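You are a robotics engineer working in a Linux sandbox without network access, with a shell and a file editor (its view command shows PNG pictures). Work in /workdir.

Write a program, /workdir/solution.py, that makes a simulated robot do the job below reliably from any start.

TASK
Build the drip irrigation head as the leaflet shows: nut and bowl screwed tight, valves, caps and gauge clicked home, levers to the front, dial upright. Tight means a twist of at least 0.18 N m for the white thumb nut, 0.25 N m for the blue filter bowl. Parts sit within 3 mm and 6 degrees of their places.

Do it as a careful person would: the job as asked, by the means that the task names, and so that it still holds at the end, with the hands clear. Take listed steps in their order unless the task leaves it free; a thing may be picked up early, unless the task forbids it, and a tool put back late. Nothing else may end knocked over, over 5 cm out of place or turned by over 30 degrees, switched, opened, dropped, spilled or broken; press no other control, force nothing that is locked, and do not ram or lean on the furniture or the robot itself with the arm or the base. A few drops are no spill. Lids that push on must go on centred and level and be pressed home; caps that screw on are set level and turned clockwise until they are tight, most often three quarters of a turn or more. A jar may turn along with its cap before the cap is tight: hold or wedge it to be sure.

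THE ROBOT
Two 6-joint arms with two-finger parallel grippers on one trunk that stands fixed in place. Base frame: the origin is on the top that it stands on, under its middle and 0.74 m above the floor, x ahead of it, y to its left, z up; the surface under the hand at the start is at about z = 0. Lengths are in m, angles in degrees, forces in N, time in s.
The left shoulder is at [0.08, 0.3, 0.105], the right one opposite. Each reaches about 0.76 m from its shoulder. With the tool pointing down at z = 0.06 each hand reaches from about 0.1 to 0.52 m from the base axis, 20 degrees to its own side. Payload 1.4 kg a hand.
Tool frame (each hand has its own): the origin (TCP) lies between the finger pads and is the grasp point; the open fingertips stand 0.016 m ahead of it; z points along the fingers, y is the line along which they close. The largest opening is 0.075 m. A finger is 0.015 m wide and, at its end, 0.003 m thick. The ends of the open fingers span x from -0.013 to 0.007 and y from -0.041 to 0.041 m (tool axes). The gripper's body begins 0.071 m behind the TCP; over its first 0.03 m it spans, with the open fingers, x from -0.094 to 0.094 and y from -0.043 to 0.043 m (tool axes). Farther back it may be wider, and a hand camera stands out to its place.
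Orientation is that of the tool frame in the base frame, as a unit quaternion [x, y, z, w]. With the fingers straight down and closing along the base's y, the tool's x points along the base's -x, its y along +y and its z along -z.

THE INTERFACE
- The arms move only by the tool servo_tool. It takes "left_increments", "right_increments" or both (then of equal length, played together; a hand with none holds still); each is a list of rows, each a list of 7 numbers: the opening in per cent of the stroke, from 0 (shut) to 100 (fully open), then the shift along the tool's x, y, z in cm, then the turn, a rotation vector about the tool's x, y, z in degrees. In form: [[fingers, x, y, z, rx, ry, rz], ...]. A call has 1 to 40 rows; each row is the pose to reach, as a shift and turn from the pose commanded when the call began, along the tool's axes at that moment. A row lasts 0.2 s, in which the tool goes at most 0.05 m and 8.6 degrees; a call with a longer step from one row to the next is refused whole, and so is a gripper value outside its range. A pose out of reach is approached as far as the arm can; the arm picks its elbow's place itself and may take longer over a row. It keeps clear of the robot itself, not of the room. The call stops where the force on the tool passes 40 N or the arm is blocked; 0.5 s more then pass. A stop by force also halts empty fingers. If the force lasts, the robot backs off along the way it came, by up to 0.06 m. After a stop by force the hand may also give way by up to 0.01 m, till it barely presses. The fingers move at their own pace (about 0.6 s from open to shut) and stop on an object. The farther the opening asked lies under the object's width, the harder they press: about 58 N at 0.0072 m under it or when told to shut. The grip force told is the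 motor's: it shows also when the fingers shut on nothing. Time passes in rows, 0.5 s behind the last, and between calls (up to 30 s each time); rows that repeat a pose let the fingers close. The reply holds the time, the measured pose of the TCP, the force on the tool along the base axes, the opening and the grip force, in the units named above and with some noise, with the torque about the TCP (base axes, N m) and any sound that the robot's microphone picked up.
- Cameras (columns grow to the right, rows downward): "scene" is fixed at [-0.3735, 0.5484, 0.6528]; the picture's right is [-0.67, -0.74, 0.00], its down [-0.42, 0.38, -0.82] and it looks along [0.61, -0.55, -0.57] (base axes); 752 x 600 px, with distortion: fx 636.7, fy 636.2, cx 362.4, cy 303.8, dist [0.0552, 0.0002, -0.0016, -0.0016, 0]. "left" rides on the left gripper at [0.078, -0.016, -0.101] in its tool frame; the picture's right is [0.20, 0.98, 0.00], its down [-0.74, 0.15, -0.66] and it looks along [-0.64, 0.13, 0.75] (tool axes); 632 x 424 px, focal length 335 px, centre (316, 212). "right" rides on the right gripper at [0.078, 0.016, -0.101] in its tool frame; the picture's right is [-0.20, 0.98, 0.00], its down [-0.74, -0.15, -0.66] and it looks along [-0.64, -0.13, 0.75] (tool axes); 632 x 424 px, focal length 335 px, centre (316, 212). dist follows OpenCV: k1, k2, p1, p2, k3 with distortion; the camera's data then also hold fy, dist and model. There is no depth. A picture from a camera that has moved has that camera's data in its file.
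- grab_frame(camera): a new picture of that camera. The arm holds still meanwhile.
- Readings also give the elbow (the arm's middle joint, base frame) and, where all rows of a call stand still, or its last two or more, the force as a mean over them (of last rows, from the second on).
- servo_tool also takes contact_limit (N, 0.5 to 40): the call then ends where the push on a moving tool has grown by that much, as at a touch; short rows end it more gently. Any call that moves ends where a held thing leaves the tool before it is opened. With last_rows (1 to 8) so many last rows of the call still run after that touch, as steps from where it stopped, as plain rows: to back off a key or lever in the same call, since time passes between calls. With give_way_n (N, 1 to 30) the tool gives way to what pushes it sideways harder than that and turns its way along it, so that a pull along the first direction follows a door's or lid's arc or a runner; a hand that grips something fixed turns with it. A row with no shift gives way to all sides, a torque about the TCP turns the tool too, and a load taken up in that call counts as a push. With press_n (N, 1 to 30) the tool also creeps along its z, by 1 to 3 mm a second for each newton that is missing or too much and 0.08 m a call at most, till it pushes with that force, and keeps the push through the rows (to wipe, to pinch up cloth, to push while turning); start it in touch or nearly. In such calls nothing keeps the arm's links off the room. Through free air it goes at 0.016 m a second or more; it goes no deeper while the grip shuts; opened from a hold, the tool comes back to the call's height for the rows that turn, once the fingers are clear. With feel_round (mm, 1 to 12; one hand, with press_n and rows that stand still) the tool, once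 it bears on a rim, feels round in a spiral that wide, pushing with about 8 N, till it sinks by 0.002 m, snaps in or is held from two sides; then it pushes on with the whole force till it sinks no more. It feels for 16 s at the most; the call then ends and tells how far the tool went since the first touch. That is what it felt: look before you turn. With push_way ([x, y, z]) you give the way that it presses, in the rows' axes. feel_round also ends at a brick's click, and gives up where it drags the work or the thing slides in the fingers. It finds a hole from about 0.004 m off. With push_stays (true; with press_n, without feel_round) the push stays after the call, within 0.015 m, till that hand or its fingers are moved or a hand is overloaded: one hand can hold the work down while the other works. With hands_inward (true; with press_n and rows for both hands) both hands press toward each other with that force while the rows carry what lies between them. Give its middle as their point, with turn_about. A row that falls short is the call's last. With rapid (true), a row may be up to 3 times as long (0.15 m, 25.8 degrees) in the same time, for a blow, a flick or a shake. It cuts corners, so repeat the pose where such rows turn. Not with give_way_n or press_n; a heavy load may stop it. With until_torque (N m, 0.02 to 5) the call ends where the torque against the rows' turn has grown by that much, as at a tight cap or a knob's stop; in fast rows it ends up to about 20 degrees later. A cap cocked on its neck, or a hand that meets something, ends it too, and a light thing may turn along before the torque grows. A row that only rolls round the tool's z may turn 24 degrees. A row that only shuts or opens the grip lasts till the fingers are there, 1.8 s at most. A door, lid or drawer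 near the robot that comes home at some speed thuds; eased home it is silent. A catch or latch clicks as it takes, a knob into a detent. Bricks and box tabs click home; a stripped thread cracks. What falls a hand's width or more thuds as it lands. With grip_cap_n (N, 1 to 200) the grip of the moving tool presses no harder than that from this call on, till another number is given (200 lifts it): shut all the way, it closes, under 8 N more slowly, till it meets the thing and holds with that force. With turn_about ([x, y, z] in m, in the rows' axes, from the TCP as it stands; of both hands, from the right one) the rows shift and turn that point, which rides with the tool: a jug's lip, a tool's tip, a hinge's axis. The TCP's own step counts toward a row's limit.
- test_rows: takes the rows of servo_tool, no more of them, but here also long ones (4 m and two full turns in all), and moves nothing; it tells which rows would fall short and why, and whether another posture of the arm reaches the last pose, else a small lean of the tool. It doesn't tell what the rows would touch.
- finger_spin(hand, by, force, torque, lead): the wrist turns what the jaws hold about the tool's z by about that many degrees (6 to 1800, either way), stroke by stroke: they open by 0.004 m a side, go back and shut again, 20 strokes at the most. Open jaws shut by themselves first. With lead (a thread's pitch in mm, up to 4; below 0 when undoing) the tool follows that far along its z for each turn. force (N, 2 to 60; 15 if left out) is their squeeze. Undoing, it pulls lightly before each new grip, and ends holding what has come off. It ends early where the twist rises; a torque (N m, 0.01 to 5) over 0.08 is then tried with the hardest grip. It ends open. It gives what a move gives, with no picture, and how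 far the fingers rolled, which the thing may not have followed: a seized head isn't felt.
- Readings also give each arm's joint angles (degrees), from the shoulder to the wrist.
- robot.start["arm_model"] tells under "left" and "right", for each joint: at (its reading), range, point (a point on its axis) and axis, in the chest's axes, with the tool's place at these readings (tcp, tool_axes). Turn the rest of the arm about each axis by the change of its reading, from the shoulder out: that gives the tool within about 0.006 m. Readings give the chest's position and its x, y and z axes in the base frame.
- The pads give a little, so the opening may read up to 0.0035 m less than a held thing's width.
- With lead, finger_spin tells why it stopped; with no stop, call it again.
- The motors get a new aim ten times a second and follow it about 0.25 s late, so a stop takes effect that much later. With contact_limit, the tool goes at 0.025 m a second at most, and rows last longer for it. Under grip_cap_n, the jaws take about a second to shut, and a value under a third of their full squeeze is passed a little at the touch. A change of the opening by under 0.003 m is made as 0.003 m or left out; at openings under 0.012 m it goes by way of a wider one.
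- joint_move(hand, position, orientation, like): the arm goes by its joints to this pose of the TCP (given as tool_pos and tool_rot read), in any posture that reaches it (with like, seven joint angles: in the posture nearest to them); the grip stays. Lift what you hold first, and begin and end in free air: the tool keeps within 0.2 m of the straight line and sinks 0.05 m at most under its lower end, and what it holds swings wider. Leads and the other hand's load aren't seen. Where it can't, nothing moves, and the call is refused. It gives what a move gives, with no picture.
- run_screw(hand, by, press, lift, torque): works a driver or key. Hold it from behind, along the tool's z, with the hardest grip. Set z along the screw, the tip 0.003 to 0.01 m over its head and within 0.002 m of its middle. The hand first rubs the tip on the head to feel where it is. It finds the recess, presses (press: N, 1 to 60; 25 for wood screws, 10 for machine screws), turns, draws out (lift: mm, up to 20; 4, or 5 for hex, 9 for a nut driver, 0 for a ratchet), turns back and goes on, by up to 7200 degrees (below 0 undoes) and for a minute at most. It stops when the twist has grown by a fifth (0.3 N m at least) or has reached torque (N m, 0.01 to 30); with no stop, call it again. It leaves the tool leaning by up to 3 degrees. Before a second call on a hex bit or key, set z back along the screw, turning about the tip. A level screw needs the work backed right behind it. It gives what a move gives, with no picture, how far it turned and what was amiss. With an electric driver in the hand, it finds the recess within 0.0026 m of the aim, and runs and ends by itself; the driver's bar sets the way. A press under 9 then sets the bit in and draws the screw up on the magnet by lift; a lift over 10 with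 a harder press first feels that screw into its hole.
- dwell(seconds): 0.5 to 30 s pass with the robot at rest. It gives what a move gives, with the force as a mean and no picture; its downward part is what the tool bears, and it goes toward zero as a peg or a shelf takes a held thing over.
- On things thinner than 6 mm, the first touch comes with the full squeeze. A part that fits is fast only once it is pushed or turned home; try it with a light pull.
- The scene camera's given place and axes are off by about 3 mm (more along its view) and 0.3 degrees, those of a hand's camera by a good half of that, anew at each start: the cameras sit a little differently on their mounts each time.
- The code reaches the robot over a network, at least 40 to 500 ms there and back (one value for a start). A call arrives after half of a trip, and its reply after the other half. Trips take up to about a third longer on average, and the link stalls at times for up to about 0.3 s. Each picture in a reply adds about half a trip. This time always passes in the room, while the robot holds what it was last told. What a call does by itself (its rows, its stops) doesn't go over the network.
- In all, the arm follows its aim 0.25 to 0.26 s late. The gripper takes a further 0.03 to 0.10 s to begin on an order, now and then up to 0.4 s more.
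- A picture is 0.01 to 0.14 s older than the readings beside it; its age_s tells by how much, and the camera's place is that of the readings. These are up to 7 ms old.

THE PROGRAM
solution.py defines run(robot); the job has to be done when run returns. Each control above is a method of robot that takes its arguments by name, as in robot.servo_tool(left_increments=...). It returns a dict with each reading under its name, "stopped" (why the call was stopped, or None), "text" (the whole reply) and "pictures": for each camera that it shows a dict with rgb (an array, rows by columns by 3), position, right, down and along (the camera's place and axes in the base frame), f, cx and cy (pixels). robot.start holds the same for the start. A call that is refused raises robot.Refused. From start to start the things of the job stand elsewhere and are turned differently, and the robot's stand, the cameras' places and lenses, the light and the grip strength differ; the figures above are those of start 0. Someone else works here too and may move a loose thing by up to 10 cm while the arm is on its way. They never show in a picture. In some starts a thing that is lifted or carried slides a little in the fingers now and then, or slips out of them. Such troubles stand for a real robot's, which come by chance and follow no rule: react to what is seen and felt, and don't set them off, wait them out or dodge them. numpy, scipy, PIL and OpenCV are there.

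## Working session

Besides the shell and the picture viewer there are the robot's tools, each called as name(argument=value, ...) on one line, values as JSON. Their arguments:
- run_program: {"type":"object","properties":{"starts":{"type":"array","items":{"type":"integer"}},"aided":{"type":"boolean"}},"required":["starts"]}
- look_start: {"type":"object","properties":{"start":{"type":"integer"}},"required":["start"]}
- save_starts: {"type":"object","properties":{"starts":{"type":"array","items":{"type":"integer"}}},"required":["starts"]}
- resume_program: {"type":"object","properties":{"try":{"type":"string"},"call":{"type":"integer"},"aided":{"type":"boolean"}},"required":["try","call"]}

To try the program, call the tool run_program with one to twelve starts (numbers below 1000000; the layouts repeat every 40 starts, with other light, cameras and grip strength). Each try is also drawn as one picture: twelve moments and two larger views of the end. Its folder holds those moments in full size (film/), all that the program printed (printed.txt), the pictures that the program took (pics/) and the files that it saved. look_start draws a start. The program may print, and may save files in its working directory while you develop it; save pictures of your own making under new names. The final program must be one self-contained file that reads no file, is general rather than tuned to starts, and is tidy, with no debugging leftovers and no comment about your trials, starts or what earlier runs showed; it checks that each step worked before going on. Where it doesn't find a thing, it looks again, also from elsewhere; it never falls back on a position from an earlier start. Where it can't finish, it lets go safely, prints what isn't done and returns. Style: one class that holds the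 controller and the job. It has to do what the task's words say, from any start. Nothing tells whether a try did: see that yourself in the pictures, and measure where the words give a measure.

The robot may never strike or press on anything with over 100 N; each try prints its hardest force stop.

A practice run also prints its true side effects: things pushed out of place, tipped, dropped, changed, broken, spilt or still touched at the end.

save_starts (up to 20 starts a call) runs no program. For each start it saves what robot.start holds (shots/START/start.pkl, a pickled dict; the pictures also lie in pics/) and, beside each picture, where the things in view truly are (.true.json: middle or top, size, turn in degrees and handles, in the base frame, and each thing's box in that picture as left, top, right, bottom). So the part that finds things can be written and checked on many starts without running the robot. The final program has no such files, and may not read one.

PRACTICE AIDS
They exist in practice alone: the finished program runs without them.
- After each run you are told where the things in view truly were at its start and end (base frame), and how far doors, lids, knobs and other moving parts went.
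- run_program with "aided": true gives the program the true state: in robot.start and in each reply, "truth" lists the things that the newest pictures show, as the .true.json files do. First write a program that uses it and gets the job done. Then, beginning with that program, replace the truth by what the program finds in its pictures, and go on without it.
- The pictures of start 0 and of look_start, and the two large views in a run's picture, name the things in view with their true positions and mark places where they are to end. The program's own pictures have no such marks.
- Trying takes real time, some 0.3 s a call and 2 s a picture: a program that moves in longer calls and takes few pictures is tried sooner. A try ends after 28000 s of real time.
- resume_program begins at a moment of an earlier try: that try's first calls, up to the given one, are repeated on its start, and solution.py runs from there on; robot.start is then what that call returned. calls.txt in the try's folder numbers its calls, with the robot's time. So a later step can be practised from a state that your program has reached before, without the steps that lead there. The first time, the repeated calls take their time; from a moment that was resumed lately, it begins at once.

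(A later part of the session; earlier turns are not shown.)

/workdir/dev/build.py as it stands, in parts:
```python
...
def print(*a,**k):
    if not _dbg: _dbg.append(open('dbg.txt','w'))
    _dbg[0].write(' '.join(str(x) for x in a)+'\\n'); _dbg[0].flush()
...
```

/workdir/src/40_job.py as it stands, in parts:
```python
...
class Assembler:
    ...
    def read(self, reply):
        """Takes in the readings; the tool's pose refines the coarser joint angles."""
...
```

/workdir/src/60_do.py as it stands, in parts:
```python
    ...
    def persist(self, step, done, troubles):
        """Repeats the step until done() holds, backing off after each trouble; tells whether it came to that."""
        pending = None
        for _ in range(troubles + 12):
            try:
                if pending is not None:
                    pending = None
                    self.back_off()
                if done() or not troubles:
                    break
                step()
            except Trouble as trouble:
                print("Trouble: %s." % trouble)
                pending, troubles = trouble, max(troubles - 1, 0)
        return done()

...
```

run_program(starts=[40,42,44,50,53,56,59,62,67,68,73,78], aided=true)

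```text
start 40: the program ran to its end; ended at 727 s after 337 calls; force stops 0; side effects: drip discs0 is still touched; picture: runs/026_start40/film.png
truly, at the start (base frame, m): red sealing ring middle [0.25, 0.32, 0.015], turned -90.0 degrees; orange filter pack middle [0.14, 0.098, 0.007], turned -112.0 degrees; orange filter pack middle [0.636, 0.175, 0.007], turned -106.0 degrees; orange filter pack middle [0.492, 0.23, 0.007], turned -60.0 degrees; white thumb nut middle [0.207, 0.432, 0.008], turned -69.0 degrees; blue filter bowl middle [0.459, 0.331, 0.029], turned -3.0 degrees; small white cap middle [0.422, 0.072, 0.009], turned 136.0 degrees; pressure gauge middle [0.4, -0.015, 0.03], turned -90.0 degrees; red valve middle [0.392, -0.225, 0.042], turned -90.0 degrees; blue valve middle [0.392, -0.095, 0.042], turned -90.0 degrees; black outlet head middle [0.162, -0.18, 0.016], turned -120.0 degrees; yellow valve middle [0.392, -0.29, 0.042], turned -90.0 degrees; black outlet head middle [0.212, -0.243, 0.016], turned -97.0 degrees; green valve middle [0.392, -0.16, 0.042], turned -90.0 degrees; black outlet head middle [0.272, -0.29, 0.016], turned -127.0 degrees; leaflet middle [0.613, -0.175, 0.133], turned -78.0 degrees
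truly, at the end (base frame, m): red sealing ring middle [0.251, 0.168, 0.073], turned -54.0 degrees; orange filter pack middle [0.249, 0.152, 0.256], turned -161.0 degrees; orange filter pack middle [0.636, 0.175, 0.007], turned -106.0 degrees; orange filter pack middle [0.492, 0.23, 0.007], turned -60.0 degrees; orange filter pack middle [0.158, 0.229, 0.007], turned -103.0 degrees; white thumb nut middle [0.207, 0.432, 0.008], turned -69.0 degrees; blue filter bowl middle [0.459, 0.331, 0.029], turned -3.0 degrees; small white cap middle [0.422, 0.072, 0.009], turned 136.0 degrees; pressure gauge middle [0.4, -0.015, 0.03], turned -90.0 degrees; red valve middle [0.392, -0.225, 0.042], turned -90.0 degrees; black outlet head middle [0.16, -0.259, 0.016], turned -105.0 degrees; blue valve middle [0.392, -0.095, 0.042], turned -90.0 degrees; black outlet head middle [0.162, -0.18, 0.016], turned -120.0 degrees; yellow valve middle [0.392, -0.29, 0.042], turned -90.0 degrees; black outlet head middle [0.212, -0.243, 0.016], turned -97.0 degrees; green valve middle [0.392, -0.16, 0.042], turned -90.0 degrees

start 42: the program ran to its end; ended at 1901 s after 914 calls; force stops 2, the hardest at 42 N; side effects: drip outlet3 is still touched; picture: runs/026_start42/film.png
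truly, at the start (base frame, m): red sealing ring middle [0.25, 0.22, 0.015], turned -90.0 degrees; orange filter pack middle [0.574, 0.279, 0.007], turned 112.0 degrees; orange filter pack middle [0.371, 0.162, 0.007], turned 107.0 degrees; orange filter pack middle [0.409, 0.278, 0.007], turned 165.0 degrees; orange filter pack middle [0.045, 0.158, 0.007], turned 131.0 degrees; white thumb nut middle [0.33, 0.261, 0.008], turned -165.0 degrees; blue filter bowl middle [0.48, 0.16, 0.029], turned 74.0 degrees; small white cap middle [0.4, 0.023, 0.009], turned -98.0 degrees; pressure gauge middle [0.368, -0.078, 0.017], turned 46.0 degrees; red valve middle [0.392, -0.325, 0.042], turned -90.0 degrees; black outlet head middle [0.193, -0.357, 0.016], turned -97.0 degrees; blue valve middle [0.392, -0.195, 0.042], turned -90.0 degrees; black outlet head middle [0.15, -0.436, 0.013], turned 52.0 degrees; yellow valve middle [0.392, -0.39, 0.042], turned -90.0 degrees; black outlet head middle [0.163, -0.239, 0.013], turned 25.0 degrees; green valve middle [0.392, -0.26, 0.042], turned -90.0 degrees
truly, at the end (base frame, m): red sealing ring middle [0.269, 0.065, 0.053], turned -79.0 degrees; blue filter bowl middle [0.269, 0.065, 0.111], turned -26.0 degrees; small white cap middle [0.269, 0.065, 0.164], turned -84.0 degrees; pressure gauge middle [0.269, -0.02, 0.066], turned -89.0 degrees; red valve middle [0.261, -0.089, 0.078], turned -91.0 degrees; black outlet head middle [0.269, -0.09, 0.116], turned 1.0 degrees; blue valve middle [0.261, -0.141, 0.078], turned -91.0 degrees; black outlet head middle [0.15, -0.436, 0.013], turned 52.0 degrees; yellow valve middle [0.261, -0.193, 0.078], turned -91.0 degrees; black outlet head middle [0.163, -0.239, 0.013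], turned 25.0 degrees; green valve middle [0.262, -0.245, 0.078], turned -91.0 degrees; black outlet head middle [0.269, -0.14, 0.122], turned 0.0 degrees; drip manifold middle [0.269, -0.07, 0.07], turned -90.0 degrees; leaflet middle [0.652, -0.107, 0.133], turned -92.0 degrees

start 44: the program ran to its end; ended at 707 s after 293 calls; force stops 0; side effects: drip discs0 is still touched; picture: runs/026_start44/film.png
truly, at the start (base frame, m): red sealing ring middle [0.25, 0.22, 0.015], turned -90.0 degrees; orange filter pack middle [0.127, 0.158, 0.007], turned -79.0 degrees; orange filter pack middle [0.165, 0.0, 0.007], turned 5.0 degrees; orange filter pack middle [0.48, -0.088, 0.007], turned 102.0 degrees; orange filter pack middle [0.081, 0.006, 0.007], turned 175.0 degrees; white thumb nut middle [0.329, 0.253, 0.008], turned -165.0 degrees; blue filter bowl middle [0.51, 0.308, 0.029], turned 145.0 degrees; small white cap middle [0.373, 0.052, 0.009], turned -96.0 degrees; pressure gauge middle [0.398, -0.037, 0.024], turned -1.0 degrees; red valve middle [0.392, -0.325, 0.042], turned -90.0 degrees; black outlet head middle [0.154, -0.358, 0.016], turned -115.0 degrees; blue valve middle [0.392, -0.195, 0.042], turned -90.0 degrees; black outlet head middle [0.253, -0.457, 0.016], turned -69.0 degrees; yellow valve middle [0.392, -0.39, 0.042], turned -90.0 degrees; black outlet head middle [0.301, -0.335, 0.016], turned -72.0 degrees; green valve middle [0.392, -0.26, 0.042], turned -90.0 degrees
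truly, at the end (base frame, m): red sealing ring middle [0.269, 0.078, 0.069], turned -68.0 degrees; orange filter pack middle [0.25, 0.066, 0.246], turned 89.0 degrees; orange filter pack middle [0.165, 0.0, 0.007], turned 5.0 degrees; orange filter pack middle [0.48, -0.088, 0.007], turned 102.0 degrees; orange filter pack middle [0.081, 0.006, 0.007], turned 175.0 degrees; white thumb nut middle [0.329, 0.253, 0.008], turned -165.0 degrees; blue filter bowl middle [0.51, 0.308, 0.029], turned 145.0 degrees; small white cap middle [0.373, 0.052, 0.009], turned -96.0 degrees; pressure gauge middle [0.398, -0.037, 0.024], turned -1.0 degrees; black outlet head middle [0.154, -0.358, 0.016], turned -115.0 degrees; black outlet head middle [0.253, -0.457, 0.016], turned -69.0 degrees; yellow valve middle [0.392, -0.39, 0.042], turned -90.0 degrees; black outlet head middle [0.301, -0.335, 0.016], turned -72.0 degrees; black outlet head middle [0.331, -0.393, 0.016], turned -61.0 degrees; drip manifold middle [0.27, -0.07, 0.07], turned -90.0 degrees

start 50: the program ran to its end; ended at 1902 s after 883 calls; force stops 0; side effects: drip outlet3 is still touched; picture: runs/026_start50/film.png
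truly, at the start (base frame, m): red sealing ring middle [0.25, 0.12, 0.015], turned -90.0 degrees; orange filter pack middle [0.434, -0.035, 0.007], turned 10.0 degrees; orange filter pack middle [0.124, 0.1, 0.007], turned 125.0 degrees; orange filter pack middle [0.502, -0.005, 0.007], turned -30.0 degrees; orange filter pack middle [0.241, 0.3, 0.007], turned 175.0 degrees; white thumb nut middle [0.242, 0.223, 0.008], turned -20.0 degrees; blue filter bowl middle [0.476, 0.143, 0.029], turned 149.0 degrees; small white cap middle [0.356, -0.068, 0.009], turned -15.0 degrees; pressure gauge middle [0.385, -0.1, 0.022], turned -140.0 degrees; red valve middle [0.392, -0.425, 0.042], turned -90.0 degrees; black outlet head middle [0.24, -0.43, 0.016], turned -108.0 degrees; blue valve middle [0.392, -0.295, 0.042], turned -90.0 degrees; black outlet head middle [0.154, -0.422, 0.013], turned 37.0 degrees; yellow valve middle [0.392, -0.49, 0.042], turned -90.0 degrees; black outlet head middle [0.187, -0.337, 0.016], turned -106.0 degrees; green valve middle [0.392, -0.36, 0.042], turned -90.0 degrees
truly, at the end (base frame, m): red sealing ring middle [0.271, -0.034, 0.053], turned -90.0 degrees; blue filter bowl middle [0.271, -0.035, 0.111], turned 55.0 degrees; small white cap middle [0.127, -0.06, 0.012], turned 112.0 degrees; pressure gauge middle [0.27, -0.12, 0.066], turned -90.0 degrees; red valve middle [0.263, -0.19, 0.078], turned -90.0 degrees; black outlet head middle [0.27, -0.19, 0.116], turned -1.0 degrees; blue valve middle [0.262, -0.241, 0.078], turned -93.0 degrees; black outlet head middle [0.27, -0.294, 0.116], turned 1.0 degrees; yellow valve middle [0.262, -0.294, 0.078], turned -91.0 degrees; black outlet head middle [0.27, -0.242,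 0.116], turned -89.0 degrees; green valve middle [0.262, -0.346, 0.078], turned -89.0 degrees; black outlet head middle [0.23, -0.533, 0.044], turned -139.0 degrees; drip manifold middle [0.27, -0.17, 0.07], turned -90.0 degrees; leaflet middle [0.591, -0.346, 0.133], turned -84.0 degrees

start 53: the program ran to its end; ended at 97 s after 37 calls; force stops 0; side effects: none; picture: runs/026_start53/film.png
truly, at the start (base frame, m): orange filter pack middle [0.435, 0.453, 0.007], turned 19.0 degrees; orange filter pack middle [0.055, 0.438, 0.007], turned 135.0 degrees; orange filter pack middle [0.493, 0.305, 0.007], turned -81.0 degrees; white thumb nut middle [0.282, 0.474, 0.008], turned -85.0 degrees; blue filter bowl middle [0.347, 0.366, 0.056], turned -105.0 degrees; small white cap middle [0.323, 0.218, 0.009], turned 136.0 degrees; pressure gauge middle [0.35, 0.135, 0.03], turned -90.0 degrees; red valve middle [0.342, -0.075, 0.042], turned -90.0 degrees; black outlet head middle [0.142, -0.082, 0.016], turned -82.0 degrees; blue valve middle [0.342, 0.055, 0.042], turned -90.0 degrees; black outlet head middle [0.064, -0.063, 0.016], turned -126.0 degrees; yellow valve middle [0.342, -0.14, 0.042], turned -90.0 degrees; black outlet head middle [0.128, 0.008, 0.016], turned -80.0 degrees; green valve middle [0.342, -0.01, 0.042], turned -90.0 degrees; black outlet head middle [0.168, -0.16, 0.016], turned -55.0 degrees; drip manifold middle [0.22, 0.18, 0.07], turned -90.0 degrees
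truly, at the end (base frame, m): red sealing ring middle [0.2, 0.47, 0.015], turned -90.0 degrees; orange filter pack middle [0.435, 0.453, 0.007], turned 19.0 degrees; orange filter pack middle [0.055, 0.438, 0.007], turned 135.0 degrees; orange filter pack middle [0.493, 0.305, 0.007], turned -81.0 degrees; orange filter pack middle [0.344, 0.599, 0.007], turned 124.0 degrees; white thumb nut middle [0.282, 0.474, 0.008], turned -85.0 degrees; blue filter bowl middle [0.347, 0.366, 0.056], turned -105.0 degrees; small white cap middle [0.323, 0.218, 0.009], turned 136.0 degrees; pressure gauge middle [0.35, 0.135, 0.03], turned -90.0 degrees; red valve middle [0.342, -0.075, 0.042], turned -90.0 degrees; black outlet head middle [0.142, -0.082, 0.016], turned -82.0 degrees; blue valve middle [0.342, 0.055, 0.042], turned -90.0 degrees; black outlet head middle [0.064, -0.063, 0.016], turned -126.0 degrees; yellow valve middle [0.342, -0.14, 0.042], turned -90.0 degrees; black outlet head middle [0.128, 0.008, 0.016], turned -80.0 degrees; green valve middle [0.342, -0.01, 0.042], turned -90.0 degrees

start 56: the program ran to its end; ended at 1900 s after 935 calls; force stops 0; side effects: none; picture: runs/026_start56/film.png
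truly, at the start (base frame, m): red sealing ring middle [0.25, 0.52, 0.015], turned -90.0 degrees; orange filter pack middle [0.126, 0.142, 0.007], turned -65.0 degrees; orange filter pack middle [0.222, 0.7, 0.007], turned 64.0 degrees; orange filter pack middle [0.432, 0.501, 0.007], turned 30.0 degrees; orange filter pack middle [0.399, 0.672, 0.007], turned -116.0 degrees; white thumb nut middle [0.309, 0.607, 0.008], turned -58.0 degrees; blue filter bowl middle [0.346, 0.511, 0.056], turned -113.0 degrees; small white cap middle [0.387, 0.295, 0.009], turned 62.0 degrees; pressure gauge middle [0.4, 0.185, 0.03], turned -90.0 degrees; red valve middle [0.392, -0.025, 0.042], turned -90.0 degrees; black outlet head middle [0.119, -0.053, 0.013], turned 159.0 degrees; blue valve middle [0.392, 0.105, 0.042], turned -90.0 degrees; black outlet head middle [0.238, -0.097, 0.013], turned 173.0 degrees; yellow valve middle [0.392, -0.09, 0.042], turned -90.0 degrees; black outlet head middle [0.296, -0.042, 0.013], turned 40.0 degrees; green valve middle [0.392, 0.04, 0.042], turned -90.0 degrees
truly, at the end (base frame, m): red sealing ring middle [0.271, 0.366, 0.053], turned -68.0 degrees; blue filter bowl middle [0.27, 0.365, 0.111], turned -117.0 degrees; small white cap middle [0.27, 0.365, 0.164], turned -173.0 degrees; pressure gauge middle [0.27, 0.28, 0.066], turned -89.0 degrees; red valve middle [0.262, 0.21, 0.078], turned -92.0 degrees; blue valve middle [0.262, 0.158, 0.079], turned -88.0 degrees; yellow valve middle [0.262, 0.107, 0.079], turned -91.0 degrees; black outlet head middle [0.13, 0.59, 0.016], turned 0.0 degrees; green valve middle [0.262, 0.054, 0.078], turned -92.0 degrees; black outlet head middle [0.27, 0.21, 0.116], turned -90.0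 degrees; drip manifold middle [0.27, 0.23, 0.07], turned -90.0 degrees

start 59: the program ran to its end; ended at 1902 s after 1097 calls; force stops 0; side effects: drip outlet1 is still touched; picture: runs/026_start59/film.png
truly, at the start (base frame, m): red sealing ring middle [0.25, 0.52, 0.015], turned -90.0 degrees; orange filter pack middle [0.573, 0.539, 0.007], turned 173.0 degrees; orange filter pack middle [0.149, 0.403, 0.007], turned -118.0 degrees; orange filter pack middle [0.436, 0.336, 0.007], turned -159.0 degrees; orange filter pack middle [0.325, 0.636, 0.007], turned -85.0 degrees; white thumb nut middle [0.376, 0.571, 0.008], turned -64.0 degrees; blue filter bowl middle [0.426, 0.47, 0.056], turned -112.0 degrees; small white cap middle [0.359, 0.287, 0.009], turned 63.0 degrees; pressure gauge middle [0.374, 0.228, 0.017], turned 85.0 degrees; red valve middle [0.392, -0.025, 0.042], turned -90.0 degrees; black outlet head middle [0.099, 0.021, 0.016], turned -104.0 degrees; blue valve middle [0.392, 0.105, 0.042], turned -90.0 degrees; black outlet head middle [0.214, -0.094, 0.013], turned 17.0 degrees; yellow valve middle [0.337, -0.116, 0.01], turned -72.0 degrees; black outlet head middle [0.331, -0.045, 0.016], turned -122.0 degrees; green valve middle [0.392, 0.04, 0.042], turned -90.0 degrees
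truly, at the end (base frame, m): red sealing ring middle [0.27, 0.365, 0.053], turned -90.0 degrees; blue filter bowl middle [0.27, 0.365, 0.111], turned -117.0 degrees; small white cap middle [0.27, 0.365, 0.164], turned 49.0 degrees; pressure gauge middle [0.27, 0.28, 0.066], turned -90.0 degrees; red valve middle [0.263, 0.21, 0.078], turned -92.0 degrees; black outlet head middle [0.27, 0.21, 0.116], turned -179.0 degrees; blue valve middle [0.263, 0.158, 0.078], turned -89.0 degrees; black outlet head middle [0.272, 0.053, 0.122], turned 1.0 degrees; yellow valve middle [0.263, 0.106, 0.078], turned -90.0 degrees; black outlet head middle [0.27, 0.106, 0.116], turned -90.0 degrees; green valve middle [0.263, 0.054, 0.079], turned -89.0 degrees; black outlet head middle [0.27, 0.158, 0.116], turned 1.0 degrees; drip manifold middle [0.27, 0.23, 0.07], turned -90.0 degrees; leaflet middle [0.543, 0.042, 0.133], turned -94.0 degrees

start 62: the program ran to its end; ended at 1897 s after 868 calls; force stops 1, the hardest at 40 N; side effects: none; picture: runs/026_start62/film.png
truly, at the start (base frame, m): red sealing ring middle [0.25, 0.32, 0.015], turned -90.0 degrees; orange filter pack middle [0.488, -0.004, 0.007], turned 48.0 degrees; orange filter pack middle [0.592, 0.232, 0.007], turned 19.0 degrees; orange filter pack middle [0.476, 0.399, 0.007], turned 99.0 degrees; orange filter pack middle [0.24, 0.417, 0.007], turned -116.0 degrees; white thumb nut middle [0.309, 0.445, 0.008], turned 37.0 degrees; blue filter bowl middle [0.399, 0.249, 0.029], turned 69.0 degrees; pressure gauge middle [0.4, -0.015, 0.03], turned -90.0 degrees; red valve middle [0.392, -0.225, 0.042], turned -90.0 degrees; black outlet head middle [0.152, -0.28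, 0.013], turned -153.0 degrees; blue valve middle [0.392, -0.095, 0.042], turned -90.0 degrees; black outlet head middle [0.227, -0.349, 0.013], turned -143.0 degrees; yellow valve middle [0.392, -0.29, 0.042], turned -90.0 degrees; black outlet head middle [0.269, -0.247, 0.016], turned -116.0 degrees; green valve middle [0.392, -0.16, 0.042], turned -90.0 degrees; black outlet head middle [0.288, -0.298, 0.016], turned -94.0 degrees
truly, at the end (base frame, m): blue filter bowl middle [0.27, 0.165, 0.111], turned 160.0 degrees; small white cap middle [0.27, 0.165, 0.164], turned -72.0 degrees; pressure gauge middle [0.271, 0.08, 0.066], turned -89.0 degrees; red valve middle [0.263, 0.01, 0.078], turned -91.0 degrees; black outlet head middle [0.152, -0.28, 0.013], turned -153.0 degrees; blue valve middle [0.263, -0.042, 0.078], turned -90.0 degrees; black outlet head middle [0.132, -0.085, 0.016], turned 76.0 degrees; yellow valve middle [0.264, -0.094, 0.078], turned -90.0 degrees; black outlet head middle [0.271, -0.042, 0.116], turned 0.0 degrees; green valve middle [0.263, -0.146, 0.078], turned -91.0 degrees; black outlet head middle [0.271, 0.01, 0.116], turned 93.0 degrees

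start 67: the program ran to its end; ended at 1807 s after 852 calls; force stops 0; side effects: none; picture: runs/026_start67/film.png
truly, at the start (base frame, m): red sealing ring middle [0.25, 0.32, 0.015], turned -90.0 degrees; orange filter pack middle [0.498, -0.054, 0.007], turned 46.0 degrees; orange filter pack middle [0.346, 0.505, 0.007], turned -150.0 degrees; orange filter pack middle [0.197, 0.429, 0.007], turned 113.0 degrees; orange filter pack middle [0.583, 0.396, 0.007], turned 33.0 degrees; white thumb nut middle [0.342, 0.372, 0.008], turned -55.0 degrees; blue filter bowl middle [0.451, 0.306, 0.029], turned -22.0 degrees; small white cap middle [0.402, 0.175, 0.009], turned -109.0 degrees; pressure gauge middle [0.384, 0.062, 0.022], turned -143.0 degrees; red valve middle [0.392, -0.225, 0.042], turned -90.0 degrees; black outlet head middle [0.166, -0.14, 0.016], turned -85.0 degrees; blue valve middle [0.392, -0.095, 0.042], turned -90.0 degrees; black outlet head middle [0.112, -0.184, 0.016], turned -70.0 degrees; yellow valve middle [0.392, -0.29, 0.042], turned -90.0 degrees; black outlet head middle [0.28, -0.247, 0.016], turned -117.0 degrees; green valve middle [0.345, -0.157, 0.01], turned -84.0 degrees
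truly, at the end (base frame, m): red sealing ring middle [0.272, 0.164, 0.053], turned -102.0 degrees; blue filter bowl middle [0.271, 0.164, 0.111], turned 109.0 degrees; small white cap middle [0.271, 0.164, 0.164], turned -108.0 degrees; pressure gauge middle [0.272, 0.079, 0.066], turned -90.0 degrees; red valve middle [0.265, 0.009, 0.078], turned -89.0 degrees; black outlet head middle [0.273, 0.009, 0.116], turned 0.0 degrees; blue valve middle [0.266, -0.043, 0.078], turned -90.0 degrees; black outlet head middle [0.133, -0.087, 0.016], turned -90.0 degrees; yellow valve middle [0.267, -0.095, 0.078], turned -90.0 degrees; black outlet head middle [0.274, -0.095, 0.116], turned -88.0 degrees; green valve middle [0.267, -0.147, 0.078], turned -90.0 degrees; black outlet head middle [0.274, -0.043, 0.116], turned -90.0 degrees

start 68: the program ran to its end; ended at 1903 s after 1000 calls; force stops 1, the hardest at 42 N; side effects: drip outlet3 is still touched; picture: runs/026_start68/film.png
truly, at the start (base frame, m): red sealing ring middle [0.25, 0.22, 0.015], turned -90.0 degrees; orange filter pack middle [0.163, -0.012, 0.007], turned 67.0 degrees; orange filter pack middle [0.439, 0.048, 0.007], turned -36.0 degrees; orange filter pack middle [0.473, -0.058, 0.007], turned 9.0 degrees; orange filter pack middle [0.368, 0.148, 0.007], turned -11.0 degrees; white thumb nut middle [0.28, 0.323, 0.008], turned -68.0 degrees; blue filter bowl middle [0.516, 0.199, 0.029], turned -91.0 degrees; small white cap middle [0.36, -0.024, 0.009], turned -84.0 degrees; pressure gauge middle [0.4, -0.115, 0.03], turned -90.0 degrees; red valve middle [0.392, -0.325, 0.042], turned -90.0 degrees; black outlet head middle [0.143, -0.333, 0.013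], turned -139.0 degrees; blue valve middle [0.392, -0.195, 0.042], turned -90.0 degrees; black outlet head middle [0.156, -0.416, 0.016], turned -60.0 degrees; yellow valve middle [0.392, -0.39, 0.042], turned -90.0 degrees; black outlet head middle [0.336, -0.344, 0.016], turned -97.0 degrees; green valve middle [0.392, -0.26, 0.042], turned -90.0 degrees
truly, at the end (base frame, m): red sealing ring middle [0.272, 0.07, 0.053], turned -171.0 degrees; blue filter bowl middle [0.272, 0.07, 0.111], turned 100.0 degrees; small white cap middle [0.272, 0.07, 0.164], turned -51.0 degrees; pressure gauge middle [0.271, -0.015, 0.066], turned -90.0 degrees; red valve middle [0.264, -0.085, 0.079], turned -90.0 degrees; black outlet head middle [0.143, -0.333, 0.013], turned -139.0 degrees; blue valve middle [0.263, -0.137, 0.079], turned -92.0 degrees; black outlet head middle [0.156, -0.416, 0.016], turned -60.0 degrees; yellow valve middle [0.263, -0.189, 0.078], turned -90.0 degrees; black outlet head middle [0.336, -0.344, 0.016], turned -97.0 degrees; green valve middle [0.262, -0.241, 0.078], turned -90.0 degrees; black outlet head middle [0.232, -0.534, 0.026], turned -75.0 degrees

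start 73: the program ran to its end; ended at 1684 s after 752 calls; force stops 2, the hardest at 46 N; side effects: none; picture: runs/026_start73/film.png
truly, at the start (base frame, m): red sealing ring middle [0.2, 0.37, 0.015], turned -90.0 degrees; orange filter pack middle [0.378, 0.475, 0.007], turned -153.0 degrees; orange filter pack middle [0.526, 0.341, 0.007], turned -45.0 degrees; orange filter pack middle [0.326, 0.574, 0.007], turned 58.0 degrees; orange filter pack middle [0.398, 0.229, 0.007], turned -131.0 degrees; white thumb nut middle [0.158, 0.5, 0.008], turned -180.0 degrees; blue filter bowl middle [0.377, 0.342, 0.029], turned 163.0 degrees; small white cap middle [0.338, 0.117, 0.009], turned 162.0 degrees; pressure gauge middle [0.312, 0.025, 0.017], turned -113.0 degrees; red valve middle [0.342, -0.175, 0.042], turned -90.0 degrees; black outlet head middle [0.174, -0.214, 0.013], turned 132.0 degrees; blue valve middle [0.342, -0.045, 0.042], turned -90.0 degrees; black outlet head middle [0.087, -0.162, 0.016], turned -117.0 degrees; yellow valve middle [0.342, -0.24, 0.042], turned -90.0 degrees; black outlet head middle [0.248, -0.193, 0.016], turned -107.0 degrees; green valve middle [0.342, -0.11, 0.042], turned -90.0 degrees
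truly, at the end (base frame, m): red sealing ring middle [0.221, 0.218, 0.053], turned 112.0 degrees; blue filter bowl middle [0.22, 0.219, 0.111], turned -95.0 degrees; small white cap middle [0.22, 0.219, 0.164], turned -169.0 degrees; pressure gauge middle [0.22, 0.134, 0.066], turned -90.0 degrees; red valve middle [0.212, 0.064, 0.078], turned -90.0 degrees; black outlet head middle [0.188, -0.163, 0.016], turned -74.0 degrees; blue valve middle [0.212, 0.012, 0.078], turned -91.0 degrees; black outlet head middle [0.22, -0.04, 0.116], turned -88.0 degrees; yellow valve middle [0.212, -0.04, 0.078], turned -90.0 degrees; black outlet head middle [0.22, 0.063, 0.116], turned -179.0 degrees; green valve middle [0.212, -0.092, 0.078], turned -90.0 degrees; black outlet head middle [0.22, 0.011, 0.116], turned -90.0 degrees; drip manifold middle [0.22, 0.084, 0.07], turned -90.0 degrees

start 78: the program ran to its end; ended at 1900 s after 972 calls; force stops 0; side effects: none; picture: runs/026_start78/film.png
truly, at the start (base frame, m): red sealing ring middle [0.25, 0.22, 0.015], turned -90.0 degrees; orange filter pack middle [0.456, 0.0, 0.007], turned 61.0 degrees; orange filter pack middle [0.112, 0.114, 0.007], turned -90.0 degrees; orange filter pack middle [0.259, 0.338, 0.007], turned -165.0 degrees; orange filter pack middle [0.335, 0.434, 0.007], turned -98.0 degrees; white thumb nut middle [0.358, 0.25, 0.008], turned 117.0 degrees; blue filter bowl middle [0.46, 0.139, 0.029], turned 12.0 degrees; small white cap middle [0.357, 0.048, 0.009], turned 19.0 degrees; red valve middle [0.392, -0.325, 0.042], turned -90.0 degrees; black outlet head middle [0.148, -0.284, 0.013], turned 97.0 degrees; blue valve middle [0.392, -0.195, 0.042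], turned -90.0 degrees; black outlet head middle [0.189, -0.376, 0.016], turned -117.0 degrees; yellow valve middle [0.392, -0.39, 0.042], turned -90.0 degrees; black outlet head middle [0.221, -0.329, 0.016], turned -85.0 degrees; green valve middle [0.392, -0.26, 0.042], turned -90.0 degrees; black outlet head middle [0.172, -0.434, 0.013], turned -38.0 degrees
truly, at the end (base frame, m): red sealing ring middle [0.27, 0.064, 0.053], turned -90.0 degrees; blue filter bowl middle [0.27, 0.065, 0.111], turned 141.0 degrees; small white cap middle [0.27, 0.065, 0.164], turned 34.0 degrees; pressure gauge middle [0.27, -0.02, 0.066], turned -90.0 degrees; red valve middle [0.262, -0.089, 0.078], turned -90.0 degrees; black outlet head middle [0.148, -0.284, 0.013], turned 97.0 degrees; blue valve middle [0.262, -0.142, 0.078], turned -91.0 degrees; black outlet head middle [0.189, -0.376, 0.016], turned -117.0 degrees; yellow valve middle [0.262, -0.194, 0.078], turned -91.0 degrees; black outlet head middle [0.269, -0.089, 0.116], turned 91.0 degrees; green valve middle [0.262, -0.245, 0.078], turned -91.0 degrees; black outlet head middle [0.172, -0.434, 0.013], turned -38.0 degrees; drip manifold middle [0.27, -0.07, 0.07], turned -90.0 degrees
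```

```bash
cd /workdir && cat > dev/sum.py <<'E'
"""sum.py RUN: per start, seat times and troubles"""
import sys,glob,re
for d in sorted(glob.glob('/workdir/runs/%s_start*'%sys.argv[1]),key=lambda d:int(d.split('start')[1])):
    out=[];t0=None;name=None;tr=[]
    try: lines=open(d+'/dbg.txt').read().splitlines()
    except FileNotFoundError: print(d,'no dbg'); continue
    last=''
    for l in lines:
        m=re.match(r'== (.*) t (\d+) cpu (\d+) wall (\d+)',l)
        if m:
            if name: out.append('%s%d%s'%(name,int(m[2])-t0,'['+';'.join(tr)+']' if tr else ''))
            name,t0,tr=m[1][:2],int(m[2]),[]; last='t%s cpu%s wall%s'%(m[2],m[3],m[4])
        elif l.startswith(('Trouble','GAVE','OUT','CRASH')):
            x=l.replace('Trouble: ','').replace('the ','').rstrip('.')[:60]
            if tr and tr[-1].rstrip('+')==x: tr[-1]+='+'
            else: tr.append(x)
    out.append('%s%s'%(name,'['+';'.join(tr)+']' if tr else ''))
    print(d.split('_')[1],last,' '.join(out))
E
python3 dev/sum.py 026
```

```text
start40 t727 cpu81 wall664 ri434[ring does not sit right;ring is not where it was seen;no ring is to be seen++;GAVE UP ring] pa214[left arm fell short;pack does not sit right++;pack does not come down to its place;GAVE UP pack;pack cannot be put in its place as it is held+++] en[pack cannot be put in its place as it is held+++]
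start42 t1686 cpu60 wall2653 ri175[ring does not sit right;ring is not where it was seen;fingers stand on something at ring;fingers did not close on ring (gap 0 mm);fingers stand on something at ring;GAVE UP ring] pa49 pa50 pa53 pa48 nu415 bo268[bowl is not where it was seen] ga80[gauge is not where it was seen+] ca56 re57 bl51 ye50 gr44 he197[head does not go in] he[head does not go in;OUT OF TIME]
start44 t707 cpu70 wall649 ri369[ring does not sit right;ring is not where it was seen;no ring is to be seen+;GAVE UP ring] pa251[pack does not sit right;pack does not come down to its place;pack does not sit right;pack does not come down to its place+;GAVE UP pack;pack cannot be put in its place as it is held+++] en[pack cannot be put in its place as it is held+++]
start50 t1847 cpu75 wall2655 ri150[ring does not sit right;ring is not where it was seen;fingers stand on something at ring++;GAVE UP ring] pa49 pa41 pa56 pa52 nu323 bo224 ga145 ca151[cap cannot be put in its place as it is held+;cap does not come down to its place+;right arm fell short;GAVE UP cap] re45 bl43 ye37 gr42 he125 he150[head does not sit right] he123 he[OUT OF TIME]
start53 t89 cpu13 wall95 ri[CRASH Traceback (most recent call last):]
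start56 t1592 cpu58 wall2755 ri51 pa50 pa38 pa51 pa47 nu316 bo200 ga38 ca92[left arm fell short;cap cannot be put in its place as it is held+;cap is not where it was seen] re46 bl38 ye59 gr58 he53 he358[head does not go in+;GAVE UP head] he[head does not go in+;OUT OF TIME]
start59 t1640 cpu58 wall2825 ri40 pa43 pa36 pa47 pa38 nu299 bo193 ga78 ca44 re44 bl40 ye153 gr43 he275[head does not go in+] he106 he101[head is not where it was seen] he[head does not go in;OUT OF TIME]
start62 t1897 cpu75 wall3321 ri43 pa52 pa48 pa53 pa46 nu338 bo221 ga55 ca61 re48 bl47 ye46 gr48 he65 he71 he136[fingers stand on something at head++++;GAVE UP head] he428[fingers stand on something at head++;head does not go in+;GAVE UP head] en
start67 t1807 cpu61 wall3422 ri43 pa52 pa44 pa50 pa46 nu340 bo259[bowl is not where it was seen] ga48 ca42 re53 bl50 ye43 gr91 he66 he42 he47 he403[head does not sit right;head did not click home;head does not go in+;GAVE UP head] en
start68 t1416 cpu43 wall2052 ri176[ring does not sit right;fingers did not close on ring (gap 0 mm)+;fingers stand on something at ring+;GAVE UP ring] pa56 pa45 pa53 pa48 nu338 bo229 ga53 ca114 re77 bl54 ye48 gr47 he[head does not go in++;GAVE UP head;right arm was held up on its way;OUT OF TIME]
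start73 t1684 cpu71 wall2365 ri168[ring does not sit right;fingers stand on something at ring;fingers did not close on ring (gap 0 mm);fingers stand on something at ring;ring is not where it was seen;GAVE UP ring] pa119[pack does not sit right;left arm fell short] pa40 pa45 pa38 nu335 bo242 ga123[gauge cannot be put in its place as it is held+] ca51 re58 bl41 ye50 gr35 he47 he66 he45 he108[fingers stand on something at head;head is not where it was seen;left arm was held up on its way;fingers did not close on head (gap 25 mm);right arm fell short;GAVE UP head] en
start78 t1889 cpu122 wall2896 ri383[ring does not sit right;ring is not where it was seen;no ring is to be seen++;GAVE UP ring] pa41 pa41 pa49 pa44 nu322 bo247 ga165[gauge cannot be put in its place as it is held+;gauge is not where it was seen;fingers stand on something at gauge] ca53 re52 bl36 ye41 gr33 he308[head does not go in+] he[OUT OF TIME]
```

```bash
cd /workdir && for s in 40 42 44 50 68 73 78 56 59 62 67; do echo "--- $s"; sed -n '/== ring/,/inspect ring/p' runs/026_start$s/dbg.txt | grep -v "seen\|plan\|at grasp\|look" | sed 's/slid.*|/|/' | tail -8 | sed 's/  */ /g' | cut -c1-150; done; tail -12 runs/026_start53/dbg.txt | cut -c1-150
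```

```text
--- 40
 load 0.76 2.8 [ 1.04 -0.8 0.94 -0.08 -1.54 0.24] | T d=[-0. 0. 0.] yaw -78 tilt 8 z 73
 hook (68, 3, 8) [ 2.36 2.12 0.55 -5.93 5.67 0.38] [-0.9 -1.4 2.1] | T d=[2. 3. 1.] yaw -78 tilt 9 z 63
 hook (66, -3, 7) [ 0.6 -0.17 -0.32 -4.88 4.45 0.63] [4.5 1.5 2.6] | T d=[0. 1. 1.] yaw -77 tilt 7 z 64
 hook (64, -4, 0) [-1.97 -1.32 0.81 -2.27 0.38 0.87] [ 5.8 11.8 3.5] | T d=[-3. -1. 2.] yaw -78 tilt 3 z 68
 hook (64, 0, 0) [-1.82 -0.94 -0.23 -1.38 0.08 0.62] [-4.3 5.2 1.1] | T d=[-3. -1. 1.] yaw -78 tilt 3 z 68
 opened [-4.71 2.8 0.56 0.65 0.98 -0.32] | T d=[-7. 3. -3.] yaw -81 tilt 32 z 45
 rolled [-2.11 2.04 0.21 -4.87 -5.89 0.07] | T d=[-7. 3. -3.] yaw -80 tilt 32 z 45
 inspect ring score 0.32 n 123 [-2.35 2.09 3.82 -0.78 -1.29 15. ] True | T d=[-7. 3. 15.] yaw -80 tilt 32 z 45
--- 42
 load 0.69 2.9 [ 1.54 -0.65 0.86 -0.2 -1.22 0.31] | T d=[-0. 0. 1.] yaw -78 tilt 8 z 72
 hook (68, 3, 8) [ 2.68 1.21 1.58 -4.15 7.25 -0.13] [-0.3 0.2 3.3] | T d=[3. 3. 2.] yaw -78 tilt 8 z 65
 hook (66, -3, 7) [ 0.88 -0.36 0.83 -3.55 5.73 0.03] [ 5. -0.4 2.5] | T d=[1. 1. 1.] yaw -78 tilt 6 z 65
 hook (64, -4, 0) [-0.13 -0.07 1.53 -1.71 0.98 0.49] [6.4 6.7 2.1] | T d=[0. 1. 2.] yaw -78 tilt 2 z 69
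 hook (64, 0, 0) [-0.37 0.58 0.19 -1.25 0.79 0.38] [-1.1 6.5 5.3] | T d=[0. 2. 2.] yaw -78 tilt 2 z 68
 opened [-3.18 2.85 0.65 0.57 0.72 -0.16] | T d=[-1. 3. -3.] yaw -79 tilt 25 z 51
 rolled [-0.29 1.98 -0.33 -6.52 -3.63 -0.29] | T d=[-1. 3. -4.] yaw -77 tilt 25 z 52
 inspect ring score 0.37 n 120 [-0.26 1. 4.56 -5.29 2.51 15. ] True | T d=[-1. 3. 14.] yaw -77 tilt 25 z 52
--- 44
 load 0.67 2.8 [ 1.11 -0.81 -0.43 0.2 -1.86 0.25] | T d=[ 0. -0. 0.] yaw -81 tilt 8 z 72
 hook (68, 3, 8) [ 1.91 1.54 0.13 -4.17 6.85 -0.31] [-0.9 1.1 3. ] | T d=[3. 2. 1.] yaw -81 tilt 9 z 63
 hook (66, -3, 7) [ 1.34 1. 0.96 -4.18 5.61 0.47] [ 4.4 -0.1 4. ] | T d=[2. 2. 1.] yaw -80 tilt 7 z 64
 hook (64, -4, 0) [ 0.39 0.85 1.29 -2.14 1.08 1. ] [6.2 7.4 2.7] | T d=[0. 2. 2.] yaw -80 tilt 3 z 67
 hook (64, 0, 0) [ 0.67 1.2 0.79 -1.73 0.78 0.95] [-2.4 7.4 -0.2] | T d=[1. 2. 2.] yaw -80 tilt 3 z 68
 opened [-3.34 3.42 0.45 0.8 0.66 -0.27] | T d=[-1. 5. -3.] yaw -80 tilt 32 z 49
 rolled [-4.08 4.5 -1.97 -6.1 -2.9 -0.2 ] | T d=[-1. 5. -3.] yaw -80 tilt 32 z 49
 inspect ring score 0.28 n 117 [-0.8 1.93 0.81 -1.37 0.78 15. ] True | T d=[-1. 5. 15.] yaw -80 tilt 32 z 49
--- 50
 load 0.76 1.9 [-0.73 -0.82 -0.53 0.22 -0.37 -0.12] | T d=[ 0. -0. 1.] yaw -89 tilt 8 z 71
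 hook (68, 3, 8) [ 3.36 1.31 1.79 -2.3 7.59 0.15] [-0.2 0.7 2.5] | T d=[4. 2. 2.] yaw -89 tilt 8 z 66
 hook (66, -3, 7) [ 1.07 -0.23 0.29 -2.26 6.15 0.29] [ 4.9 -3.7 2.8] | T d=[2. 1. 1.] yaw -88 tilt 7 z 64
 hook (64, -4, 0) [-0.34 0.36 1.07 -0.55 -0.54 0.42] [ 3.9 -1.9 3.5] | T d=[0. 1. 2.] yaw -89 tilt 1 z 69
 hook (64, 0, 0) [-1.52 0.56 0.75 -0.38 -0.36 -0.06] [-2.4 4.4 -1. ] | T d=[-1. 1. 2.] yaw -89 tilt 1 z 69
 opened [-2.8 4.53 0.66 1.03 0.59 -0.18] | T d=[ 0. 3. -4.] yaw -90 tilt 29 z 50
 rolled [-0.34 2.42 0.2 -7.52 -2.32 0.05] | T d=[ 0. 3. -4.] yaw -90 tilt 30 z 50
 inspect ring score 0.31 n 122 [ 0.03 0.78 2.6 -2.47 1.76 0.01] True | T d=[ 0. 3. 14.] yaw -90 tilt 30 z 50
--- 68
 load 0.81 1.6 [ 0.46 0.41 -0.42 -0.62 -0.62 -0.1 ] | T d=[0. 0. 1.] yaw -164 tilt 8 z 72
 hook (68, 3, 8) [-1.76 -2.16 0.29 7.12 -4.11 -0.26] [-1.4 0. 3.1] | T d=[-1. -2. 1.] yaw -164 tilt 8 z 63
 hook (66, -3, 7) [-1.45 -1.59 0.21 5.3 -3.76 -0.18] [-0.8 -5.9 3. ] | T d=[-1. -2. 1.] yaw -164 tilt 6 z 64
 hook (64, -4, 0) [-0.85 1.16 1.07 -0.38 -0.18 -0.33] [ 0.3 -4. 3.5] | T d=[0. 1. 2.] yaw -164 tilt 1 z 70
 hook (64, 0, 0) [-0.59 1.51 0.61 -0.3 -0.2 -0.14] [-4.5 0.8 4.9] | T d=[-1. 1. 2.] yaw -164 tilt 1 z 70
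 opened [-3.1 3.83 0.88 0.75 0.73 0.23] | T d=[-2. 2. -3.] yaw -164 tilt 28 z 47
 rolled [ 0.43 1.74 0.08 -4.56 -6.6 0.21] | T d=[-2. 2. -3.] yaw -164 tilt 28 z 47
 inspect ring score 0.49 n 140 [ -2.08 0.52 8.44 -7.92 -8.18 -74.75] True | T d=[-2. 2. 15.] yaw -164 tilt 28 z 47
--- 73
 load 0.81 3.4 [ 1.16 1.4 -1.08 -0.4 -0.81 -0.25] | T d=[-1. 1. 1.] yaw 122 tilt 7 z 74
 hook (68, 3, 8) [-1.42 -1.74 0.91 7.69 -2.24 0.16] [0.8 1.1 1.6] | T d=[-2. -2. 2.] yaw 121 tilt 8 z 64
 hook (66, -3, 7) [ 0.24 0.47 -0.75 5.55 -2.04 0.35] [ 0.7 -3.3 3.5] | T d=[-1. -0. 1.] yaw 121 tilt 6 z 65
 hook (64, -4, 0) [ 0.51 1.3 -0.29 -1.28 -0.56 0.66] [-3. -3.6 6.2] | T d=[-1. 1. 2.] yaw 122 tilt 2 z 69
 hook (64, 0, 0) [ 0.31 0.85 -0.29 -1.02 -0.86 0.74] [-4. 2.5 7.9] | T d=[-1. 2. 2.] yaw 121 tilt 2 z 69
 opened [-3.78 2.88 0.63 0.6 0.9 0.25] | T d=[-1. 1. -3.] yaw 118 tilt 19 z 52
 rolled [-2.39 0.4 -0.51 -2.66 -7.72 -0.13] | T d=[-1. 1. -3.] yaw 117 tilt 19 z 52
 inspect ring score 0.67 n 169 [ -0.26 0.46 13.72 5.53 -17.81 -149.06] True | T d=[-1. 1. 15.] yaw 117 tilt 19 z 52
--- 78
 load 0.73 1.1 [-0.24 0.07 -0.07 -0.03 -1.27 -0. ] | T d=[ 0. -0. 0.] yaw -93 tilt 8 z 73
 hook (68, 3, 8) [ 2.59 1.56 0.47 -4.31 6.84 -0.15] [-0.3 -0.6 1.6] | T d=[3. 2. 1.] yaw -92 tilt 8 z 63
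 hook (66, -3, 7) [ 1.62 0.77 0.64 -3.81 5.57 0.35] [4.5 0.7 4.6] | T d=[2. 2. 1.] yaw -92 tilt 7 z 64
 hook (64, -4, 0) [-0.44 0.4 0.88 -0.56 -0.09 0.38] [3.2 1.7 3.9] | T d=[-0. 1. 2.] yaw -92 tilt 1 z 69
 hook (64, 0, 0) [-0.45 0.64 0.23 -0.47 -0.1 0.26] [-0.3 2.1 4.4] | T d=[-0. 1. 1.] yaw -92 tilt 1 z 69
 opened [-4.43 3.86 0.73 0.88 0.91 -0.24] | T d=[-1. 3. -4.] yaw -93 tilt 30 z 45
 rolled [-3.47 5.61 -1.86 -5.77 -3.44 0.13] | T d=[-1. 3. -4.] yaw -92 tilt 30 z 45
 inspect ring score 0.35 n 122 [-0.4 0.8 3.09 -2.09 -0.69 -0. ] True | T d=[-1. 3. 14.] yaw -92 tilt 30 z 45
--- 56
 load 0.72 2.9 [ 1.19 0.2 0.56 -0.21 -2.4 0.27] | T d=[-0. 0. 1.] yaw -64 tilt 7 z 75
 hook (68, 3, 8) [-0.15 2.55 -0.68 -8.32 0. 0.03] [ 0.2 -1.2 2.6] | T d=[0. 3. 1.] yaw -64 tilt 9 z 63
 hook (66, -3, 7) [-0.04 -0.04 0.21 -6.47 -0.78 0.61] [1.8 4. 2.3] | T d=[-1. 1. 1.] yaw -63 tilt 7 z 64
 hook (64, -4, 0) [ 0.12 -0.42 -0.21 0.5 -0.75 0.27] [-0.3 4.4 3.2] | T d=[-1. 0. 1.] yaw -64 tilt 1 z 68
 hook (64, 0, 0) [-0.2 -0.54 -0.79 0.33 -0.58 -0.03] [-3.3 -1. 8.7] | T d=[-1. 0. 1.] yaw -64 tilt 1 z 68
 opened [-2.44 -0.09 1.42 -0.01 0.2 -0.21] | T d=[0. 0. 1.] yaw -64 tilt 0 z 69
 rolled [-0.39 0.57 2.03 0.36 -8.7 0.07] | T d=[ 1. 1. -18.] yaw -68 tilt 0 z 50
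 inspect ring score 0.78 n 121 [ 0.46 0.18 1.5 1.56 -0.83 30. ] True | T d=[ 1. 1. -0.] yaw -68 tilt 0 z 50
--- 59
 load 0.71 1.6 [-0.12 -0.5 0.61 -0.27 -0.95 0. ] | T d=[-0. 1. 0.] yaw -89 tilt 8 z 73
 hook (68, 3, 8) [-1.08 2.14 -0.03 -8.13 -1.95 -0.09] [-0.5 -0.1 3. ] | T d=[-2. 3. 1.] yaw -89 tilt 9 z 63
 hook (66, -3, 7) [ 0.12 -1.43 -0.32 -6.78 -2.09 -0.02] [0. 3.4 3.3] | T d=[-1. -0. 1.] yaw -89 tilt 8 z 64
 hook (64, -4, 0) [ 0.32 -1.56 -0.61 0.54 -0.71 -0.17] [0. 3.8 4.1] | T d=[-1. -1. -0.] yaw -89 tilt 1 z 68
 hook (64, 0, 0) [ 0.31 -1. -1.16 -0.06 -0.47 -0.1 ] [-2.8 -1.6 3.5] | T d=[-1. -1. -0.] yaw -89 tilt 1 z 67
 opened [-3.03 -1.12 1.15 -0.05 0.45 -0.44] | T d=[ 0. -1. 1.] yaw -89 tilt 1 z 68
 rolled [-3.09 -0.41 1.18 2.48 -7.38 -0.37] | T d=[ -1. -0. -18.] yaw -90 tilt 0 z 50
 inspect ring score 0.76 n 121 [-0.48 -0.47 0.9 2.06 -1.23 0. ] True | T d=[-1. -0. -0.] yaw -90 tilt 0 z 50
--- 62
 load 0.73 2.0 [ 0.1 0.43 0.8 -0.02 -1.76 0.07] | T d=[0. 0. 0.] yaw -93 tilt 8 z 73
 hook (68, 3, 8) [ 1.86 2.58 0.68 -5.67 5.8 -0.06] [ 0.1 -0.7 2.2] | T d=[2. 3. 1.] yaw -93 tilt 9 z 63
 hook (66, -3, 7) [-0.39 0.22 0.48 -5.17 4.66 0.31] [4. 3.1 3.2] | T d=[0. 1. 1.] yaw -93 tilt 8 z 63
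 hook (64, -4, 0) [-0.5 -0.31 1. -0.28 -0.79 0.06] [2.1 3. 4.5] | T d=[-1. 0. 1.] yaw -94 tilt 1 z 68
 hook (64, 0, 0) [-0.67 0.08 -0. -0.24 -0.73 -0.08] [-3.4 2.7 6.8] | T d=[-1. 0. 1.] yaw -94 tilt 1 z 68
 opened [-1.69 1.97 1.32 0.06 0.16 -0.31] | T d=[0. 0. 2.] yaw -94 tilt 1 z 69
 rolled [-2.2 0.87 1.19 -5.17 -5.75 -0.2 ] | T d=[ -1. 0. -18.] yaw -93 tilt 0 z 50
 inspect ring score 0.78 n 121 [-1.01 -0.2 1.77 0.28 -3.49 -0. ] True | T d=[-1. 0. -0.] yaw -93 tilt 0 z 50
--- 67
 load 0.71 1.4 [-0.31 0.47 0.74 -0.3 -0.37 -0.04] | T d=[ 0. -0. 1.] yaw -90 tilt 8 z 72
 hook (68, 3, 8) [ 1.02 1.92 -0.02 -5.52 5.89 -0.24] [ 1.2 -0.8 3.7] | T d=[2. 2. 1.] yaw -90 tilt 8 z 62
 hook (66, -3, 7) [-1.37 -0.07 -0.53 -5. 5.18 0.5 ] [3.8 0.7 3. ] | T d=[-1. 1. 1.] yaw -89 tilt 7 z 63
 hook (64, -4, 0) [-1.3 -0.93 -0.19 -0.22 -0.53 0.43] [3.9 0.6 3.8] | T d=[-1. -0. 1.] yaw -90 tilt 1 z 68
 hook (64, 0, 0) [-1.17 -0.42 -0.35 -0.12 -0.54 0.18] [-2.2 0.4 7.5] | T d=[-1. -0. 1.] yaw -90 tilt 1 z 68
 opened [-3.02 2.87 0.99 0.57 0.51 -0.28] | T d=[ 1. -0. -18.] yaw -102 tilt 0 z 50
 rolled [-2.16 2.32 0.38 -5.25 -6.01 -0.13] | T d=[ 1. -0. -18.] yaw -102 tilt 0 z 50
 inspect ring score 0.76 n 120 [-0.05 0.03 1.92 0.77 -1.87 -0. ] True | T d=[ 1. -0. -0.] yaw -102 tilt 0 z 50
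    print("  seen %s q %.1f turn_known %s" % (part.kind.name, part.quality, part.turn_known), self.versus(part.kind, part.pose))  # dev
                                                                                              ~~~~~~~~~~~^^^^^^^^^^^^^^^^^^^^^^
  File "solution.py", line 1143, in versus
    return versus(self, kind, p)  # dev
  File "solution.py", line 2212, in versus
    mid=apply(pose(true_origin(A))@inverse(A.bench)@p,kind.middle+[-0.008*kind.lever,0,0])
                   ~~~~~~~~~~~^^^
  File "solution.py", line 2207, in true_origin
    c=[t for t in A.robot.start['truth'] if 'ring' in t['name']][0]['centre']; return np.array([c[0]+0.02,c[1]-0.29,0])
      ~~~~~~~~~~~~~~~~~~~~~~~~~~~~~~~~~~~~~~~~~~~~~~~~~~~~~~~~~~^^^
IndexError: list index out of range
```

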